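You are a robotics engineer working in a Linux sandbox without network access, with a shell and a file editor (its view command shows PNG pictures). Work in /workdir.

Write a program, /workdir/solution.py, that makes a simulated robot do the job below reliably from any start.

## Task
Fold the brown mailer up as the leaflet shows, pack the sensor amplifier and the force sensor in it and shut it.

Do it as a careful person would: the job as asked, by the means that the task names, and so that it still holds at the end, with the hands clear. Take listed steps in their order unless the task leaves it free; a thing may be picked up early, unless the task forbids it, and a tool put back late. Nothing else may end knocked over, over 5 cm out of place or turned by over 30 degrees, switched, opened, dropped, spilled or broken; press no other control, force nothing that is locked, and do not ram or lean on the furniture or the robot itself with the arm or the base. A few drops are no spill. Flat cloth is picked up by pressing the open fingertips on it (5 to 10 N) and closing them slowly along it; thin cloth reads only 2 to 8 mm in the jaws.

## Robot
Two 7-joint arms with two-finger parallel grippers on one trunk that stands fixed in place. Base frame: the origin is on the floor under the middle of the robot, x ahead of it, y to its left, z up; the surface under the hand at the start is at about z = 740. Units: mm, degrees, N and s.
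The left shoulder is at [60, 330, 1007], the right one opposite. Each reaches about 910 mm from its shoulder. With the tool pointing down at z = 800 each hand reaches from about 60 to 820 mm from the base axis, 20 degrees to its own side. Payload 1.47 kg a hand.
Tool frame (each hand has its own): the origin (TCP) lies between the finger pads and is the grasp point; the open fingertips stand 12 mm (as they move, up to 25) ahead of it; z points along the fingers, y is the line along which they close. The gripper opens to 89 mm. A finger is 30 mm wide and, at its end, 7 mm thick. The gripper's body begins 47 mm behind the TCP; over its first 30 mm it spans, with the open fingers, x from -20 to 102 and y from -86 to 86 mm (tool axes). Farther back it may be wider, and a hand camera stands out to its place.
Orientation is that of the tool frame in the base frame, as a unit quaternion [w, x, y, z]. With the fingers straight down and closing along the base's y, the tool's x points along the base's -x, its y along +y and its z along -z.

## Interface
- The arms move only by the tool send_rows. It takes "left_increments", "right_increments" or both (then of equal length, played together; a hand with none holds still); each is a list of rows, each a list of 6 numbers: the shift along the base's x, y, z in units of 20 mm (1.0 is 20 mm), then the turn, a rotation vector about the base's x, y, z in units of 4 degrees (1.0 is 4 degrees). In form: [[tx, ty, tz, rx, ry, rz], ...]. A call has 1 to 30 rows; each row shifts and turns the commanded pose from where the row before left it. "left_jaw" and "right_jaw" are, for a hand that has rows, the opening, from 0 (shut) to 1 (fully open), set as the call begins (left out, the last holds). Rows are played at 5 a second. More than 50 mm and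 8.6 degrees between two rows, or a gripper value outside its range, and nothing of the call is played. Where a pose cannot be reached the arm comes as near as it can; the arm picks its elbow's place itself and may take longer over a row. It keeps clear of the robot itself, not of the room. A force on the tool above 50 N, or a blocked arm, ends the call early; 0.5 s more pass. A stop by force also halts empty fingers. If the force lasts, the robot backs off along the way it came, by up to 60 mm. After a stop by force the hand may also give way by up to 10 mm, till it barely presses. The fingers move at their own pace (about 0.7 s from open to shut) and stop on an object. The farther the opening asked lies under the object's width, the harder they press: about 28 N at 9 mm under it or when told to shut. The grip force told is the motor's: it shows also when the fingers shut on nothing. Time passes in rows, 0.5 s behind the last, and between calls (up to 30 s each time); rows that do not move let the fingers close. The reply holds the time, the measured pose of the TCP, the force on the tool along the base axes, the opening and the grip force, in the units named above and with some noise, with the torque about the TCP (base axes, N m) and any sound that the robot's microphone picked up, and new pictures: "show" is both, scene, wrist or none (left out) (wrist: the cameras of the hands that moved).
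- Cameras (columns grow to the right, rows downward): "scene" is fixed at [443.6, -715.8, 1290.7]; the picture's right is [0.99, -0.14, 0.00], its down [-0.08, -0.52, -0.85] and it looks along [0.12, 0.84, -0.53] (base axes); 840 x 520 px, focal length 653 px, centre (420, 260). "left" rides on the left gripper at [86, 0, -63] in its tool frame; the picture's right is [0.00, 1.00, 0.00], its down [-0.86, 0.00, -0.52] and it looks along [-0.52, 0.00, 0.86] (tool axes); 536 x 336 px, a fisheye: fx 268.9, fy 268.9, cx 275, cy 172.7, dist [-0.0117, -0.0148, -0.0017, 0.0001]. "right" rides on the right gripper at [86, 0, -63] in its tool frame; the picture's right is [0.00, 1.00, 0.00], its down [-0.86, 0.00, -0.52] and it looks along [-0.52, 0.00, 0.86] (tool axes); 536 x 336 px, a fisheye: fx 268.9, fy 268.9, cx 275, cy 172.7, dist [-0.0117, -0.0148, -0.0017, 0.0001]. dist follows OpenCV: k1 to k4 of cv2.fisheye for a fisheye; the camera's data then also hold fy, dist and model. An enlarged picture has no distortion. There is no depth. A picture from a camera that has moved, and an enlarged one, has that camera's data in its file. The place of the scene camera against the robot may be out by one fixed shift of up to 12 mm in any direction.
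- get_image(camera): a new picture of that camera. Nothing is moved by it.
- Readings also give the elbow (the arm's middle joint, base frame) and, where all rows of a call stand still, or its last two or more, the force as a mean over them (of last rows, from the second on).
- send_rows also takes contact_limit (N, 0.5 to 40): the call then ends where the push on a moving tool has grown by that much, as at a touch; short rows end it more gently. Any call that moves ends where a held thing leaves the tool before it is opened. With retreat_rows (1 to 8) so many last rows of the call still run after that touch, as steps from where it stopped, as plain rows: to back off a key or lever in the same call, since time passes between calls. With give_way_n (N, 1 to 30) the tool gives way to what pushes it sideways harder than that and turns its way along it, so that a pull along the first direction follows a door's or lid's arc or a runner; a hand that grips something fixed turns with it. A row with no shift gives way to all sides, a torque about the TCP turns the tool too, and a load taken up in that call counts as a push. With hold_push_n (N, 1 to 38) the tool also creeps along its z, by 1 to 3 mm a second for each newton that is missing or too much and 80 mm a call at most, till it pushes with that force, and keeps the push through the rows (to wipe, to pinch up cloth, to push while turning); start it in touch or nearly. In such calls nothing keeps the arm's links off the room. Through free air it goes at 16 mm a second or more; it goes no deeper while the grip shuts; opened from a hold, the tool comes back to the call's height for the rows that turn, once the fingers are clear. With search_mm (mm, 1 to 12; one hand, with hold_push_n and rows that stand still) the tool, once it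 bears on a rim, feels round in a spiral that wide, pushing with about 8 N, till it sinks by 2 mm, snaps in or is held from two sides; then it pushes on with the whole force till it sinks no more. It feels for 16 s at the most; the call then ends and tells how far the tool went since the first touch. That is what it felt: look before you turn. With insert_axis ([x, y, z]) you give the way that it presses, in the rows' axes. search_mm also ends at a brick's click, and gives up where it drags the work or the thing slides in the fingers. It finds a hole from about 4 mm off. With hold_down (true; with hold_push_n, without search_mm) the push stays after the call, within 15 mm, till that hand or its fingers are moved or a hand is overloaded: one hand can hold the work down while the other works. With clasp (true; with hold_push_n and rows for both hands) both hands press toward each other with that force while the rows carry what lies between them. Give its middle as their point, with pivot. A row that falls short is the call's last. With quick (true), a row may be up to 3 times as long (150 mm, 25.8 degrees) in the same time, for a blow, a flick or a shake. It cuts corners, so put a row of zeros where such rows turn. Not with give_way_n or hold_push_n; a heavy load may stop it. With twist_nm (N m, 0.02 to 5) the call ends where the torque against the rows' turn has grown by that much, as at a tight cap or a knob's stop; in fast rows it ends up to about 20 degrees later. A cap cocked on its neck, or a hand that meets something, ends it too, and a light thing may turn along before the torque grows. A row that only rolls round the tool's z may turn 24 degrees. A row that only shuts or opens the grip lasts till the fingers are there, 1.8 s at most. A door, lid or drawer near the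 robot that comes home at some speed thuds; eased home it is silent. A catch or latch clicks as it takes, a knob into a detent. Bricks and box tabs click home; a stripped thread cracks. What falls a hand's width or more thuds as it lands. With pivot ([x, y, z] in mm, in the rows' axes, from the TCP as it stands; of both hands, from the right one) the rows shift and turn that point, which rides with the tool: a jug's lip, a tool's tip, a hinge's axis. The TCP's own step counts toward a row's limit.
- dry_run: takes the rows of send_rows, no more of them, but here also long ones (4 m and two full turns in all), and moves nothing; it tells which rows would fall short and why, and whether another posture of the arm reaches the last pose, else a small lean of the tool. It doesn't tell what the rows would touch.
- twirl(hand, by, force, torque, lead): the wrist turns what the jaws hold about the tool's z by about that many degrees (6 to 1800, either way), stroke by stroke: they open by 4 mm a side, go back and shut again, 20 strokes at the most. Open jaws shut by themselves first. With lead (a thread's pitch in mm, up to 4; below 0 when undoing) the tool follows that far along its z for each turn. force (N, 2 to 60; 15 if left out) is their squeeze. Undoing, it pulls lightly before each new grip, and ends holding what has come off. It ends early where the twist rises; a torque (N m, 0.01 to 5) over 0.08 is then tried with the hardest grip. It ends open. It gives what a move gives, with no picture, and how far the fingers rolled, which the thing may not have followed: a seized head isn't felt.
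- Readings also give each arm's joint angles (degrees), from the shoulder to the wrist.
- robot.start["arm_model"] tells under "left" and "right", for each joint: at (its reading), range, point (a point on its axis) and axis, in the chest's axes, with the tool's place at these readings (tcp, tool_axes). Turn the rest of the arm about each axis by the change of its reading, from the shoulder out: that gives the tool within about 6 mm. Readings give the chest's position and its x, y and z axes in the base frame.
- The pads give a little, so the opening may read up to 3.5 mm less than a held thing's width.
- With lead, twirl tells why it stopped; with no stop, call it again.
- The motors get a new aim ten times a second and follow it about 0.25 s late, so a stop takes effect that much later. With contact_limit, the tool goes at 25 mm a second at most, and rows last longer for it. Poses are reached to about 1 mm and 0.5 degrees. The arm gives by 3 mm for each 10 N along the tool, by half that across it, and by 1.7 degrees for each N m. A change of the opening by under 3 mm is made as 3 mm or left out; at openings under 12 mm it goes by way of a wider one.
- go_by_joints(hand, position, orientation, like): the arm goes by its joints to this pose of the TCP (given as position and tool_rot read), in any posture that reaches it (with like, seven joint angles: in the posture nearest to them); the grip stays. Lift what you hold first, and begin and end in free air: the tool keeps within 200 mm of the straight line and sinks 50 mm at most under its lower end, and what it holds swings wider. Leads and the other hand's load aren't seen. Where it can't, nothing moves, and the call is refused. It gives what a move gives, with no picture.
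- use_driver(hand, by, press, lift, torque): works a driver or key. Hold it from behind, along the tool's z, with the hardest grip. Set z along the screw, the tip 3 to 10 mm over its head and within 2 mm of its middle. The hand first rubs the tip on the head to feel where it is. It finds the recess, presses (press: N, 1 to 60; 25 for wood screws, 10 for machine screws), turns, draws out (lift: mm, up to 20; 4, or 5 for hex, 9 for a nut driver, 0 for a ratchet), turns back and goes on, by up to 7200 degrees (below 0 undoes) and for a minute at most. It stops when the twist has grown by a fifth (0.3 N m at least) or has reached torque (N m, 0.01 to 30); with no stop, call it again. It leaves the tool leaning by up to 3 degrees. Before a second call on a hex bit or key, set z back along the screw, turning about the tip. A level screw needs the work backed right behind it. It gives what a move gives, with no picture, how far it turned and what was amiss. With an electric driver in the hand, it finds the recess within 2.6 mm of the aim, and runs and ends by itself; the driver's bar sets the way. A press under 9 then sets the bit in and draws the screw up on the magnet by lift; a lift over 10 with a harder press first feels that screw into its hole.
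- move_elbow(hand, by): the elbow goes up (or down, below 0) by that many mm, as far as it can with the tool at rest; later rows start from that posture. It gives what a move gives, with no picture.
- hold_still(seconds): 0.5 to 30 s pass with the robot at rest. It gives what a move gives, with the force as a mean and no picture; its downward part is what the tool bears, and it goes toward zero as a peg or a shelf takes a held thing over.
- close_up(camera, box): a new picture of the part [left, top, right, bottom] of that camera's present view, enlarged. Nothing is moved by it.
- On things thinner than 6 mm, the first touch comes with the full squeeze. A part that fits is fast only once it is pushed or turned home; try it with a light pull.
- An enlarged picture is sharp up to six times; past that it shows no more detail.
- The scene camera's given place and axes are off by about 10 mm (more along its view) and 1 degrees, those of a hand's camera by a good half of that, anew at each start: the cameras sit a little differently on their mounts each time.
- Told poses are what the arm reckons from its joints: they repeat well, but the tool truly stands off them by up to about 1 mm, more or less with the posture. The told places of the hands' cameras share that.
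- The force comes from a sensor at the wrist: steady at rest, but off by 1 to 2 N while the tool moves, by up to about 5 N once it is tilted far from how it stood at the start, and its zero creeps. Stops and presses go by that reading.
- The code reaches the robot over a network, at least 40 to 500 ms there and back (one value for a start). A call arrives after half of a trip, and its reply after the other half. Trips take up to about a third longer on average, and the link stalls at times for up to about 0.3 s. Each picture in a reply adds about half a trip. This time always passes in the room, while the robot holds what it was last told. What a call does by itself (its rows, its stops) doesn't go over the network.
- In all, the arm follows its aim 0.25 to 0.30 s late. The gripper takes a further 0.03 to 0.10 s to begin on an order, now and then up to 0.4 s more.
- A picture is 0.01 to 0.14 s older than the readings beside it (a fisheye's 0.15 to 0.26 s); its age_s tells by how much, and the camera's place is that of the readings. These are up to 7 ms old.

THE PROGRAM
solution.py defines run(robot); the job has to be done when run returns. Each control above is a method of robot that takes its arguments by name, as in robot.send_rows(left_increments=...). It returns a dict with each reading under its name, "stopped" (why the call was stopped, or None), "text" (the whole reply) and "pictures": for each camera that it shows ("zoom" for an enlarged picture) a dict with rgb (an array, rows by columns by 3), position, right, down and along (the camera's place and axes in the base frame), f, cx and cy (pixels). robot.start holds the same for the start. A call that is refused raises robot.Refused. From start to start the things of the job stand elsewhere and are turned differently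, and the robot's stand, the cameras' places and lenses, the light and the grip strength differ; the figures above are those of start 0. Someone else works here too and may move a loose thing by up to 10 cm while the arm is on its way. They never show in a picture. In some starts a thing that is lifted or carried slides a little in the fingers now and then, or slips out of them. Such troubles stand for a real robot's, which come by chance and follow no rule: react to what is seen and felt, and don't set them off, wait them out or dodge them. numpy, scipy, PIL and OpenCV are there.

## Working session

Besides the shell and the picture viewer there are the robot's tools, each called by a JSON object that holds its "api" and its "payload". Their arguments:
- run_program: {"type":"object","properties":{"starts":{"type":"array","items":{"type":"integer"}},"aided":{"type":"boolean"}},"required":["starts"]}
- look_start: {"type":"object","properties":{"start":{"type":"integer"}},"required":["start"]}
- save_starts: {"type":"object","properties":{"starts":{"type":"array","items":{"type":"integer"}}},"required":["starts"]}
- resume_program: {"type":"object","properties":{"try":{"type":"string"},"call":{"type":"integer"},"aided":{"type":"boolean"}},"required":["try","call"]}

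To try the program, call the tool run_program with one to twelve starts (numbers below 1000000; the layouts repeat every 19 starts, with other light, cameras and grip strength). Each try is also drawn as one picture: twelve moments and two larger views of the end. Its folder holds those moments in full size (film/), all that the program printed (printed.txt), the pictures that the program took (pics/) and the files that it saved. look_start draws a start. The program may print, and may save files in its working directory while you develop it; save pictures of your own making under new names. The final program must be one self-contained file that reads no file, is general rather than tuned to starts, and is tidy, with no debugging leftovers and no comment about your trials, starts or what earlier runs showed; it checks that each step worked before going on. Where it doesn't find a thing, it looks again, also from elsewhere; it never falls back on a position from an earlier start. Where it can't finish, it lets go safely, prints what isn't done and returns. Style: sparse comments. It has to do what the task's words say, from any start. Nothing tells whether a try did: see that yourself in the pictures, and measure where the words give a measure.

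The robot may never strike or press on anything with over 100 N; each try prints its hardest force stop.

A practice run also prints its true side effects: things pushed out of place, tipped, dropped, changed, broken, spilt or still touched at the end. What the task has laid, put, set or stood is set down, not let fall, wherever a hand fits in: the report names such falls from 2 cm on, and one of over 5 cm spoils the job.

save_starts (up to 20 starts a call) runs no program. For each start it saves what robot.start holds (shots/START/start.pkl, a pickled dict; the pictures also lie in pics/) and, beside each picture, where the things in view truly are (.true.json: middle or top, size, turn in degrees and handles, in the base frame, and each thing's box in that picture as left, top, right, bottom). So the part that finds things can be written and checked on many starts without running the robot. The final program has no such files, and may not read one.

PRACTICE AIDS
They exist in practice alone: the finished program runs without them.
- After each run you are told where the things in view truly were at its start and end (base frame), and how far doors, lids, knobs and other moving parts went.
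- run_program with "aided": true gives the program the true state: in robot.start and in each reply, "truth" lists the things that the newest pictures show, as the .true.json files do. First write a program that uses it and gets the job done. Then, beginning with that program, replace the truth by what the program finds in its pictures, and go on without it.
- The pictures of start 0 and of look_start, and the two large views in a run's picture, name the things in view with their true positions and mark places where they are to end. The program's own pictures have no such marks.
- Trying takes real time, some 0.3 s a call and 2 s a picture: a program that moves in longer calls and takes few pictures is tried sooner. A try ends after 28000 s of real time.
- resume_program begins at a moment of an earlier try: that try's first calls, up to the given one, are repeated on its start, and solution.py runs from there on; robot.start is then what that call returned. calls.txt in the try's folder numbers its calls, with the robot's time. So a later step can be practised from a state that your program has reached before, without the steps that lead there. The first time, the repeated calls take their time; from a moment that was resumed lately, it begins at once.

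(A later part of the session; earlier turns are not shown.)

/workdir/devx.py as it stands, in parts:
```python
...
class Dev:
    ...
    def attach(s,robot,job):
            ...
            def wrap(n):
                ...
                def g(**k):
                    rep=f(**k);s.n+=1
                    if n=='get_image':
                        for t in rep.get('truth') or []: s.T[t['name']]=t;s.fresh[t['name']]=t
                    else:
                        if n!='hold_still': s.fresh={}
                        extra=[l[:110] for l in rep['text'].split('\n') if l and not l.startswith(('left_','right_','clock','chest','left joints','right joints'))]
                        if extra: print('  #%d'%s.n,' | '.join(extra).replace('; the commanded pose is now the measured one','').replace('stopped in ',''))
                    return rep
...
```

{"api": "run_program", "payload": {"starts": [2], "aided": true}}

```text
start 2: the program ran to its end; ended at 634 s after 361 calls; force stops 1, the hardest at 50 N; side effects: ml amplifier is still touched; picture: runs/043_start2/film.png
truly, at the start (base frame, mm): brown mailer middle [588.0, -48.0, 741.0], turned -128.0 degrees; sensor amplifier middle [712.0, 263.0, 748.0], turned 139.0 degrees; brown mailer inside top [592.0, -51.0, 742.0], turned -128.0 degrees; force sensor middle [705.0, -188.0, 751.0], turned 71.0 degrees; brown mailer right back ear middle [585.0, -171.0, 741.0], turned to 0.0 degrees (shut 90.0, open 0.0); brown mailer right lid wing middle [648.0, -214.0, 741.0], turned to 0.0 degrees (shut 90.0, open 0.0); brown mailer right inner wall middle [482.0, -183.0, 741.0], turned to -0.0 degrees (shut 90.0, open 0.0); brown mailer right wall top middle [501.0, -159.0, 741.0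], turned to -0.0 degrees (shut 90.0, open 0.0); red bridge middle [628.0, 430.0, 745.0], turned -75.0 degrees; brown mailer right outer wall middle [520.0, -135.0, 741.0], turned to 0.0 degrees (shut 90.0, open 0.0); brown mailer left front ear middle [592.0, 74.0, 741.0], turned to -0.0 degrees (shut 90.0, open 0.0); end cap middle [723.0, 400.0, 747.0], turned -90.0 degrees; brown mailer left inner wall middle [695.0, 87.0, 741.0], turned to -0.0 degrees (shut 90.0, open 0.0); brown mailer back wall middle [647.0, -95.0, 741.0], turned to -0.0 degrees (shut 90.0, open 0.0); brown mailer lid middle [705.0, -140.0, 741.0], turned to -0.0 degrees (shut 90.0, open 0.0); brown mailer left wall top middle [676.0, 63.0, 741.0], turned to -0.0 degrees (shut 90.0, open 0.0)
truly, at the end (base frame, mm): brown mailer middle [503.0, -104.0, 741.0], turned -98.0 degrees; sensor amplifier middle [514.0, -26.0, 825.0], turned 0.0 degrees; brown mailer inside top [507.0, -105.0, 742.0], turned -98.0 degrees; force sensor middle [674.0, -215.0, 749.0], turned 83.0 degrees; brown mailer left lid wing middle [560.0, -17.0, 844.0], turned to -0.0 degrees (shut 90.0, open 0.0); brown mailer left wall top middle [514.0, -26.0, 799.0], turned to 94.9 degrees (shut 90.0, open 0.0); brown mailer left inner wall middle [513.0, -29.0, 770.0], turned to 84.4 degrees (shut 90.0, open 0.0); brown mailer left outer wall middle [514.0, -24.0, 770.0], turned to 89.5 degrees (shut 90.0, open 0.0); brown mailer left back ear middle [540.0, -30.0, 768.0], turned to 89.4 degrees (shut 90.0, open 0.0); brown mailer lid middle [548.0, -110.0, 844.0], turned to 2.4 degrees (shut 90.0, open 0.0); brown mailer tuck flap middle [545.0, -110.0, 914.0], turned to 0.6 degrees (shut 90.0, open 0.0); brown mailer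 back wall middle [549.0, -110.0, 770.0], turned to 89.5 degrees (shut 90.0, open 0.0); brown mailer front wall middle [457.0, -98.0, 770.0], turned to 89.3 degrees (shut 90.0, open 0.0); brown mailer right wall top middle [493.0, -182.0, 799.0], turned to 88.4 degrees (shut 90.0, open 0.0); brown mailer right inner wall middle [493.0, -179.0, 771.0], turned to 90.8 degrees (shut 90.0, open 0.0); brown mailer right outer wall middle [492.0, -184.0, 770.0], turned to 89.5 degrees (shut 90.0, open 0.0)
truly, parts that move: brown mailer right back ear turns from 90 (shut) to 0 (open) degrees: 0 at the start, 0 to 147.7 on the way, 89.4 at the end; brown mailer right lid wing turns from 90 (shut) to 0 (open) degrees: 0 at the start, 0 to 1.5 on the way, 1.3 at the end; brown mailer right inner wall turns from 90 (shut) to 0 (open) degrees: -0 at the start, -0 to 106.5 on the way, 90.8 at the end; brown mailer right wall top turns from 90 (shut) to 0 (open) degrees: -0 at the start, -0.1 to 89.3 on the way, 88.4 at the end; brown mailer right outer wall turns from 90 (shut) to 0 (open) degrees: 0 at the start, -3.2 to 90.4 on the way, 89.5 at the end; brown mailer left front ear turns from 90 (shut) to 0 (open) degrees: -0 at the start, -5.9 to 145.1 on the way, 89.4 at the end; brown mailer left inner wall turns from 90 (shut) to 0 (open) degrees: -0 at the start, -0 to 107.3 on the way, 84.4 at the end; brown mailer back wall turns from 90 (shut) to 0 (open) degrees: -0 at the start, -0 to 89.5 on the way, 89.5 at the end
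 1, the hardest at 50 N
  #325 heard: click | stops so far: 1, the hardest at 50 N
   seat L [-2.2 65.9 47.7] F[-2.5 5.6 16.3] w0.0 R [-46.7 -35.7 36.1] F[-0.3 -3. -3.1] w2.0
  #326 stops so far: 1, the hardest at 50 N
  #327 stops so far: 1, the hardest at 50 N
  #328 stops so far: 1, the hardest at 50 N
  #329 stops so far: 1, the hardest at 50 N
  #330 stops so far: 1, the hardest at 50 N
#331 [508.5 -55.2  -0.2] err [-1.4 -2.1 -0.2] q0.98 back 89/89 lid 4/2 
     Lfe 89 Ltop 95 front 89
  #332 stops so far: 1, the hardest at 50 N
  #333 stops so far: 1, the hardest at 50 N
  #334 stops so far: 1, the hardest at 50 N
  #335 stops so far: 1, the hardest at 50 N
#337 [509.8 -53.4   0.3] err [ 0.8 -0.4  0.3] q0.96 back 90 lid 2 
     Lbe 89 Linner 84 Louter 90
== 4 pack #337 t598 gap 1 slack 138
  #338 stops so far: 1, the hardest at 50 N
  #339 stops so far: 1, the hardest at 50 N
  #340 stops so far: 1, the hardest at 50 N
    sensor [712.5 263.  139.2] [0.5 0.  0.2]
  #342 stops so far: 1, the hardest at 50 N
  #343 stops so far: 1, the hardest at 50 N
  #344 stops so far: 1, the hardest at 50 N
  #345 stops so far: 1, the hardest at 50 N
  #346 stops so far: 1, the hardest at 50 N
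  #347 stops so far: 1, the hardest at 50 N
    held [ 0.   0.8 -0.3] (array([ 0.3, -0.2]), 0)
  #349 stops so far: 1, the hardest at 50 N
  #350 stops so far: 1, the hardest at 50 N | row 5 (left hand): the force on the tool changed by as much as was asked; the commanded pose now li
   set L [ 3.7 28.4 67.4] F[-0.4 0. 0. ] w42.1
  #351 stops so far: 1, the hardest at 50 N
  #352 stops so far: 1, the hardest at 50 N
    held [-0.8  1.6 -0.3] (array([-0.7, -0.2]), 0)
  #354 stops so far: 1, the hardest at 50 N
  #355 stops so far: 1, the hardest at 50 N | row 5 (left hand): the force on the tool changed by as much as was asked; the commanded pose now li
   set L [ 3.9 28.6 67.8] F[-0. -0.2 0.3] w42.1
  #356 stops so far: 1, the hardest at 50 N
  #357 stops so far: 1, the hardest at 50 N
    held [-0.8  0.  -0.3] (array([ 0.5, -0.2]), 1)
  #359 stops so far: 1, the hardest at 50 N
  #360 stops so far: 1, the hardest at 50 N | row 5 (left hand): the force on the tool changed by as much as was asked; the commanded pose now li
   set L [ 3.5 28.6 67.3] F[-0.1 0.1 0.4] w42.1
  #361 stops so far: 1, the hardest at 50 N
Stopped because the sensor amplifier could not be set down. Not done: packing the amplifier and the force sensor; folding the lid's wings and tuck; shutting the lid.
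```

```bash
cd /workdir && sed -i "s/'left joints','right joints'))\]/'left joints','right joints','stops so far'))]/" devx.py && grep -v "^  #[0-9]* stops so far: 1, the hardest at 50 N$" runs/043*/printed.txt | sed 's/ | stops so far.*50 N//; s/stops so far: 1, the hardest at 50 N | //' | cut -c1-150 | head -110
```

```text
== 0 lay_out #0 t0 gap 999 slack 999
    sensor [712.1 262.9 138.8] [ 0.1 -0.1 -0.2]
    force  [ 708.5 -189.5    0. ] [ 3.5 -1.5  0. ]
#18 [589.8 -48.2 -38. ] err [1.7 0.2 0.1] q0.79  score 0.79
  #23 row 8 (right hand): the force on the tool passed its limit at 50 N (the readings are from after the
  !! #23 ['right'] stopped in row 8 (right hand): the force on the tool passed its limit at 50 N (the readings are from [array([95.2, -4.8,  4.8])]
   drag R [ 3.6 -11.6 2.1] F[-1.3 0.2 2.7] w85.0
    sensor [712.4 263.  139.4] [0.4 0.  0.4]
    force  [ 704.  -174.5    0. ] [3.  0.5 0. ]
#41 [574.6 -46.9 -32.8] err [1.4 0.1 0.2] q0.81  score 0.80
   drag R [-63.8 -51.1 -19.8] F[3.1 2.6 8.6] w89.7
  #47 row 2 (right hand): the held thing left the tool
    sensor [712.2 263.2 139.4] [0.2 0.2 0.4]
    force  [ 660.5 -137.     0. ] [ 1.5 -1.   0. ]
#65 [505.5 -44.  -18.5] err [ 1.7 -0.5  0.4] q0.89  score 0.69
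   drag R [ -7.1 -13.1 -5.1] F[ 3.1 1.2 10.6] w87.4
  #71 row 2 (right hand): the held thing left the tool
    sensor [712.5 262.8 139.4] [ 0.5 -0.2  0.4]
    force  [ 653. -119.    0.] [ 2. -2.  0.]
#89 [487.8 -46.6 -11.4] err [ 1.6 -0.2  0.5] q0.89  score 0.67
   drag R [ 9.7 -5.1 0.5] F[ 5.3 2.2 15.2] w88.1
  #95 row 2 (right hand): the held thing left the tool
    sensor [711.9 263.1 139.4] [-0.1  0.1  0.4]
    force  [ 647. -110.    0.] [ 2. -1.  0.]
#113 [478.6 -49.7  -7.5] err [ 1.6 -0.8  0.4] q0.92  score 0.65
    park force sensor [ 647. -110.    0.] [ 680. -215.    0.]
    force  [ 649.8 -107.2    0. ] [4.8 1.8 0. ]
    held [2.  0.4 0. ] (array([-5.,  0.]), 0)
  #126 row 9 (right hand): the force on the tool changed by as much as was asked; the commanded pose now l
   set R [ 220.7 -137.6 5.9] F[0.1 0.6 0. ] w49.5
    sensor [712.2 262.9 139.4] [ 0.2 -0.1  0.4]
    force  [ 675.5 -215.     0. ] [1.5 0.  0. ]
#145 [478.5 -49.7  -7.5] err [ 1.4 -0.8  0.4] q0.96  score 0.69
== 1 raise_walls #145 t252 gap 71 slack 90
  #147 left hand out of reach, approached as far as the arm can: row 6 (row 6: joint 1 at its end (1 is at the should
  !! #147 ['left'] astray [array([-0.1,  4.6, 19.1])]
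  #148 left hand out of reach, approached as far as the arm can: row 2 (row 2: joint 1 at its end (1 is at the should
  !! #148 ['left'] astray [array([ 2.1,  5.3, 22.5])]
   up L [ 29.3 -20.9 8. ] F[-1.4 2.4 26.5] w0.0 R [-76.9 -40.9 22.1] F[-6.4 -0.7 -0.5] w41.0
   up L [ 29.4 -21. 7.8] F[-1.4 2.2 26.5] w0.0 R [-26. -39.6 43.7] F[-0.2 0.7 -0.6] w39.8
   up L [ 29.5 -21.1 7.8] F[-2.5 2.7 27.1] w0.0 R [-68.8 -39.9 23.8] F[ 0.1 0.6 -0.7] w39.8
   up L [ 30.3 -21.3 7.7] F[-0.8 1.7 26.4] w0.0 R [-75.7 -40.4 22.9] F[-7.4 -1.6 0.3] w41.0
   up L [ 30.5 -21.2 7.8] F[ 0.1 1.1 27.5] w0.0 R [-28.2 -40.2 44.1] F[-1. -0.3 -1. ] w39.8
  #182 left hand out of reach, approached as far as the arm can: row 1 (row 1: joint 1 at its end (1 is at the should
   pinch R [-44.4 -39.7 31.1] F[-0.1 0.4 0. ] w2.0
#187 [471.  -58.4   0.1] err [ 0.  -1.4  0.1] q0.87 front 90/90 
   swing L [173.1 99.2 10.6] F[-0.8 -0.8 19. ] w0.0 R [134.4 -38.8 84.9] F[1.6 4.2 6.1] w2.0
#200 [470.9 -62.3   0. ] err [ 0.1 -1.5  0.2] q0.81 back 73/72 lid 0/1 
     front 90
   front L [ 15.5 124.2 11.3] F[-1.8 0.6 24.8] w0.0 R [ 1.5 20. 31.9] F[-1.3 0.9 2.4] w19.9
#215 [471.1 -63.4   0.1] err [ 0.1 -1.6  0.1] q0.99 back 72/72 lid 1/1 
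     front 87
== 2 fold_ears #216 t392 gap 10 slack 28
#219 [508.8 -55.4   0.1] err [-0.1 -1.3  0.1] q1.03 back 72/72 lid 1/1 
#230 [508.8 -55.4   0.1] err [-0.2 -1.4  0.1] q0.00  
     Lbe 82 Lfe 82 back 75
#233 [508.8 -55.4   0.1] err [-0.2 -1.4  0.1] q0.00  
#236 [508.8 -55.4   0.1] err [-0.1 -1.3  0.1] q0.00  
#245 [510.9 -52.4   0.2] err [1.9 0.7 0.2] q1.03 back 75/75 lid 1/1 
#256 [510.9 -52.4   0.2] err [1.9 0.8 0.2] q0.00  
     Rbe 84 Rfe 81
#259 [510.9 -52.4   0.2] err [1.9 0.8 0.2] q0.00  
#262 [510.9 -52.4   0.2] err [1.9 0.7 0.2] q0.00  
== 3 roll_sides #263 t488 gap 83 slack 70
#269 [510.5 -52.4   0.1] err [1.6 0.8 0.1] q1.04 back 86/84 lid 1/2 
     Rwing 2
   shut L [-48.9 37.1 36.5] F[-0.3 3.4 -0.1] w2.0 R [ 0.6 -77.6 13.2] F[-5. -8.6 24.9] w6.2
  #290 heard: click
   seat L [-49.1 35.8 36.2] F[-0.1 2.2 -1.8] w2.0 R [ -2.3 -66.2 50.3] F[-2.2 -2.5 13.7] w0.0
#296 [510.4 -52.2  -0. ] err [1.5 0.7 0. ] q1.05 back 89/88 lid 2/2 
     Rfe 89 Rinner 91 Rtop 88
#304 [509.8 -55.3  -0.1] err [-0.1 -2.2 -0.1] q1.05 back 88/88 lid 2/2 
     Rbe 89 Router 90
   shut L [ 1.3 78.2 12.5] F[-6.5 11.4 24.1] w6.2 R [-46.1 -37.4 36.7] F[ 0.4 -5.2 -0.1] w2.0
  #325 heard: click
   seat L [-2.2 65.9 47.7] F[-2.5 5.6 16.3] w0.0 R [-46.7 -35.7 36.1] F[-0.3 -3. -3.1] w2.0
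#331 [508.5 -55.2  -0.2] err [-1.4 -2.1 -0.2] q0.98 back 89/89 lid 4/2 
     Lfe 89 Ltop 95 front 89
#337 [509.8 -53.4   0.3] err [ 0.8 -0.4  0.3] q0.96 back 90 lid 2 
     Lbe 89 Linner 84 Louter 90
== 4 pack #337 t598 gap 1 slack 138
    sensor [712.5 263.  139.2] [0.5 0.  0.2]
    held [ 0.   0.8 -0.3] (array([ 0.3, -0.2]), 0)
  #350 row 5 (left hand): the force on the tool changed by as much as was asked; the commanded pose now li
   set L [ 3.7 28.4 67.4] F[-0.4 0. 0. ] w42.1
    held [-0.8  1.6 -0.3] (array([-0.7, -0.2]), 0)
  #355 row 5 (left hand): the force on the tool changed by as much as was asked; the commanded pose now li
   set L [ 3.9 28.6 67.8] F[-0. -0.2 0.3] w42.1
    held [-0.8  0.  -0.3] (array([ 0.5, -0.2]), 1)
  #360 row 5 (left hand): the force on the tool changed by as much as was asked; the commanded pose now li
   set L [ 3.5 28.6 67.3] F[-0.1 0.1 0.4] w42.1
Stopped because the sensor amplifier could not be set down. Not done: packing the amplifier and the force sensor; folding the lid's wings and tuck; sh
```

View /workdir/runs/043_start2/film.png

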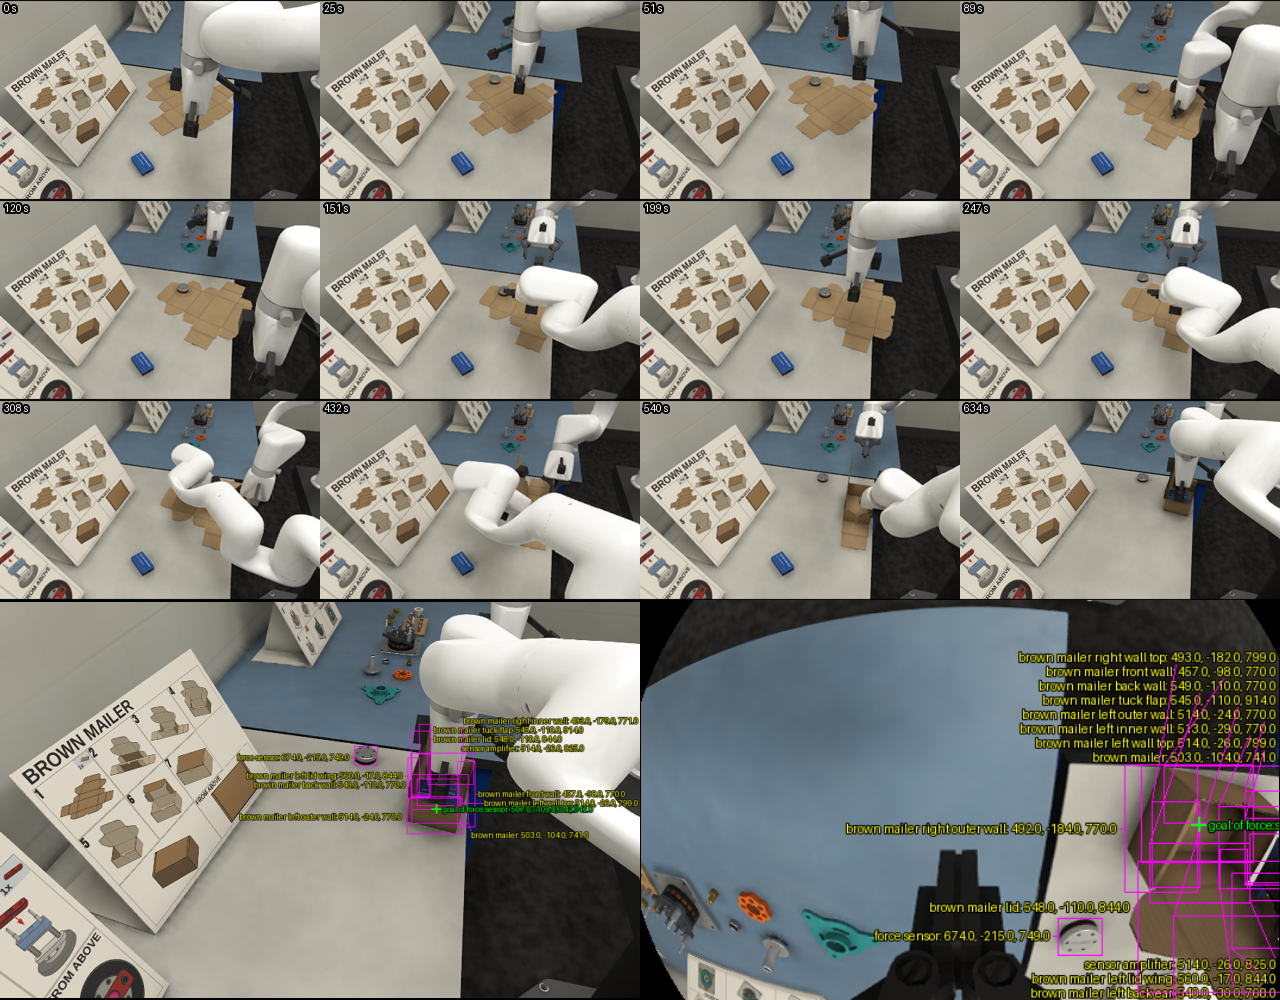

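```bash
cd /workdir && wc -l core.py see.py fold.py lid.py pack.py job.py devx.py && cat rp.sh && cat core.py
```

```text
  202 core.py
  286 see.py
  283 fold.py
   85 lid.py
  154 pack.py
  143 job.py
  107 devx.py
 1260 total
# sh rp.sh [first last [rundir]] : development build
cat core.py see.py fold.py lid.py pack.py job.py devx.py > solution.py
if [ -n "$1" ]; then echo "Dev.FIRST,Dev.LAST=$1,$2" >> solution.py; fi
if [ -n "$3" ]; then echo "Dev.STATE='$(cat $3/state$1.txt)'" >> solution.py; python3 -c "
import pickle,base64;print('resume at call',pickle.loads(base64.b64decode(open('$3/state$1.txt').read()))['n'])"; fi
python3 -m pyflakes solution.py 2>/dev/null; python3 -c "import solution"
"""Fold the brown mailer, pack the amplifier and the force sensor in it, and shut it."""
import cv2
import numpy as np
from scipy import ndimage
from scipy.optimize import least_squares
from scipy.spatial.transform import Rotation

LEFT, RIGHT = "left", "right"
SIDE = {LEFT: 1, RIGHT: -1}
OTHER = {LEFT: RIGHT, RIGHT: LEFT}
FINGERS_DOWN = np.diag([-1.0, 1.0, -1.0])
UP = np.array([0.0, 0.0, 1.0])
FULL = 89.0
PLATE = 6.5
CARD = 1.9
TABLE = 740.0
POSTURE = [15, -10, -5, 120, 0, 70, -75]
LENS, SIGHT = np.array([86.0, 0.0, -63.0]), np.array([-0.358, 0.0, 0.934])


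class Unfinished(Exception):
    pass


def sin(deg):
    return np.sin(np.radians(deg))


def cos(deg):
    return np.cos(np.radians(deg))


def turn(vector_deg):
    return Rotation.from_rotvec(vector_deg, degrees=True).as_matrix()


def turn_between(a, b):
    return Rotation.from_matrix(b @ a.T).as_rotvec(degrees=True)


def about_z(deg):
    return turn([0, 0, deg])


def tip_ahead(width):
    """How far the fingertips stand ahead of the TCP at this opening."""
    return np.sqrt(55.0 ** 2 - (width / 2 - 9) ** 2) - 29.8


def tip_reach(rot, direction, width=0.0):
    """How far the fingertips stand out from their middle in that direction."""
    x, y, z = rot.T @ direction
    return 12 * abs(x) + (width / 2 + PLATE) * abs(y) + 4 * (np.hypot(x, z) - z)


def attitude(yaw, lean=0.0, toward=0.0):
    """Fingers down, rolled by yaw, the wrist leaning toward a compass direction."""
    return turn([-lean * sin(toward), lean * cos(toward), 0]) @ about_z(yaw) @ FINGERS_DOWN


def split_attitude(hand, rot):
    """Yaw (within the wrist's range), lean and its direction; the inverse of attitude."""
    up = -rot[:, 2]
    lean, toward = np.degrees(np.arccos(np.clip(up[2], -1, 1))), np.degrees(np.arctan2(up[1], up[0]))
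    flat = rot.T @ attitude(0, lean, toward)
    yaw = np.degrees(np.arctan2(flat[1, 0], flat[0, 0]))
    return SIDE[hand] * ((SIDE[hand] * yaw + 70) % 360 - 70), lean, toward


def blend(hand, a, b, t):
    (ya, la, ta), (yb, lb, tb) = split_attitude(hand, a[1]), split_attitude(hand, b[1])
    lean = (1 - t) * la * np.array([cos(ta), sin(ta)]) + t * lb * np.array([cos(tb), sin(tb)])
    rot = attitude(ya + t * (yb - ya), np.hypot(*lean), np.degrees(np.arctan2(lean[1], lean[0])))
    tip = (1 - t) * (a[0] + 24 * a[1][:, 2]) + t * (b[0] + 24 * b[1][:, 2])
    return tip - 24 * rot[:, 2], rot


def raised(pose, by):
    return pose[0] + by * UP, pose[1]


def spare_reach(hand, pose):
    """How much farther the arm could stretch at this pose."""
    along = pose[1][:, 2]
    wrist = pose[0] - 247 * along - [60, 330 * SIDE[hand], 1007]
    return 640 - np.hypot(wrist @ along, np.linalg.norm(np.cross(wrist, along)) - 76)


def increments(poses):
    return np.array([np.r_[(b[0] - a[0]) / 20, turn_between(a[1], b[1]) / 4] for a, b in zip(poses, poses[1:])])


class Arms:
    """Turns poses (TCP position, rotation matrix) into rows and keeps track of the commanded poses."""

    def __init__(self, robot):
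        self.robot = robot
        self.reading = dict(robot.start)
        self.aim = {hand: self.pose(hand) for hand in SIDE}
        self.clicks = 0

    def note(self, reply):
        self.reading.update(reply)
        self.clicks += any("heard" in line and "click" in line for line in reply["text"].splitlines())

    def pose(self, hand):
        w, x, y, z = self.reading[hand + "_tool_rot"]
        return np.array(self.reading[hand + "_position"], float), Rotation.from_quat([x, y, z, w]).as_matrix()

    def force(self, hand):
        return np.array(self.reading[hand + "_ft_force"], float)

    def width(self, hand):
        return self.reading[hand + "_gripper_width"]

    def shifted(self, hand, by):
        return self.aim[hand][0] + by, self.aim[hand][1]

    def subdivide(self, paths, step):
        poses = {hand: [self.aim[hand]] for hand in paths}
        for i in range(max(map(len, paths.values()))):
            ends = {hand: (poses[hand][-1], path[min(i, len(path) - 1)]) for hand, path in paths.items()}
            count = 1
            while True:
                legs = {hand: [a] + [blend(hand, a, b, k / count) for k in range(1, count)] + [b] for hand, (a, b) in ends.items()}
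                rows = np.vstack([increments(leg) for leg in legs.values()])
                size = (np.linalg.norm(rows.reshape(-1, 2, 3), axis=2) / [step / 20, 2.1]).max()
                if size <= 1.001:
                    break
                count = max(count + 1, int(count * size))
            for hand, leg in legs.items():
                poses[hand] += leg[1:]
        return {hand: path[1:] for hand, path in poses.items()}

    def move(self, paths, jaws=None, step=40.0, **options):
        """Plays the paths of one or both hands together; tells whether they ran to their end."""
        jaws = jaws or {}
        paths = {hand: path if isinstance(path, list) else [path] for hand, path in paths.items()}
        for hand in jaws:
            paths.setdefault(hand, [self.aim[hand]])
        options.update({hand + "_jaw": min(1.0, width / FULL) for hand, width in jaws.items()})
        restarts = 0
        while any(paths.values()):
            paths = self.subdivide(paths, step)
            batch = {hand: path[:30] for hand, path in paths.items()}
            rows = {hand + "_increments": increments([self.aim[hand]] + part).tolist() for hand, part in batch.items()}
            self.note(self.robot.send_rows(**rows, **options))
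            stopped = self.reading["stopped"]
            if stopped:
                self.aim.update({hand: self.pose(hand) for hand in batch})
                # Open fingers that were merely pushed apart also count as having let something go.
                if "left the tool" not in stopped or restarts == 2:
                    return False
                restarts += 1
                misses = sum(np.linalg.norm([pose[0] - self.aim[hand][0] for pose in part], axis=1) for hand, part in batch.items())
                paths = {hand: path[int(np.argmin(misses)):] for hand, path in paths.items()}
            elif all([self.settle(hand, part[-1], "hold_push_n" in options) for hand, part in batch.items()]):
                paths = {hand: path[30:] for hand, path in paths.items()}
            else:
                return False
        return True

    def settle(self, hand, goal, pushing):
        position, rot = self.pose(hand)
        miss, twist = position - goal[0], turn_between(goal[1], rot)
        if pushing:
            self.aim[hand] = position - self.force(hand) * [0.15, 0.15, 0.3], goal[1]
        elif np.linalg.norm(miss) > 6 or np.linalg.norm(twist) > 4:
            self.aim[hand] = position, rot
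            return False
        elif np.linalg.norm(self.force(hand)) < 1.5:
            self.aim[hand] = goal[0] + 0.5 * miss, turn(0.5 * twist) @ goal[1]
        else:
            self.aim[hand] = goal
        return True

    def go_by_joints(self, hand, pose):
        """Goes there in the usual posture, whichever way the wrist was wound."""
        x, y, z, w = Rotation.from_matrix(pose[1]).as_quat()
        self.note(self.robot.go_by_joints(hand=hand, position=list(pose[0]), orientation=[w, x, y, z], like=POSTURE))
        self.aim[hand] = self.pose(hand)

    def wait(self, seconds):
        for done in np.arange(0, seconds, 30):
            self.note(self.robot.hold_still(seconds=float(min(30, seconds - done))))

    def grip(self, hand, width):
        self.move({}, {hand: width})

    def press(self, hand, force, path=None, along=(0, 0, -1), rows=5, **options):
        path = path or [self.aim[hand]] * rows
        return self.move({hand: path}, hold_push_n=force, insert_axis=[float(x) for x in along], **options)

    def let_up(self, hand):
        """Ends a press. Its aim lies some way under the surface, so the hand rises straight."""
        self.move({hand: self.shifted(hand, 26 * UP)}, step=20)
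        self.aim[hand] = self.pose(hand)

    def back_off(self, hand, by):
        return self.move({hand: self.shifted(hand, -by * self.aim[hand][1][:, 2])})
```

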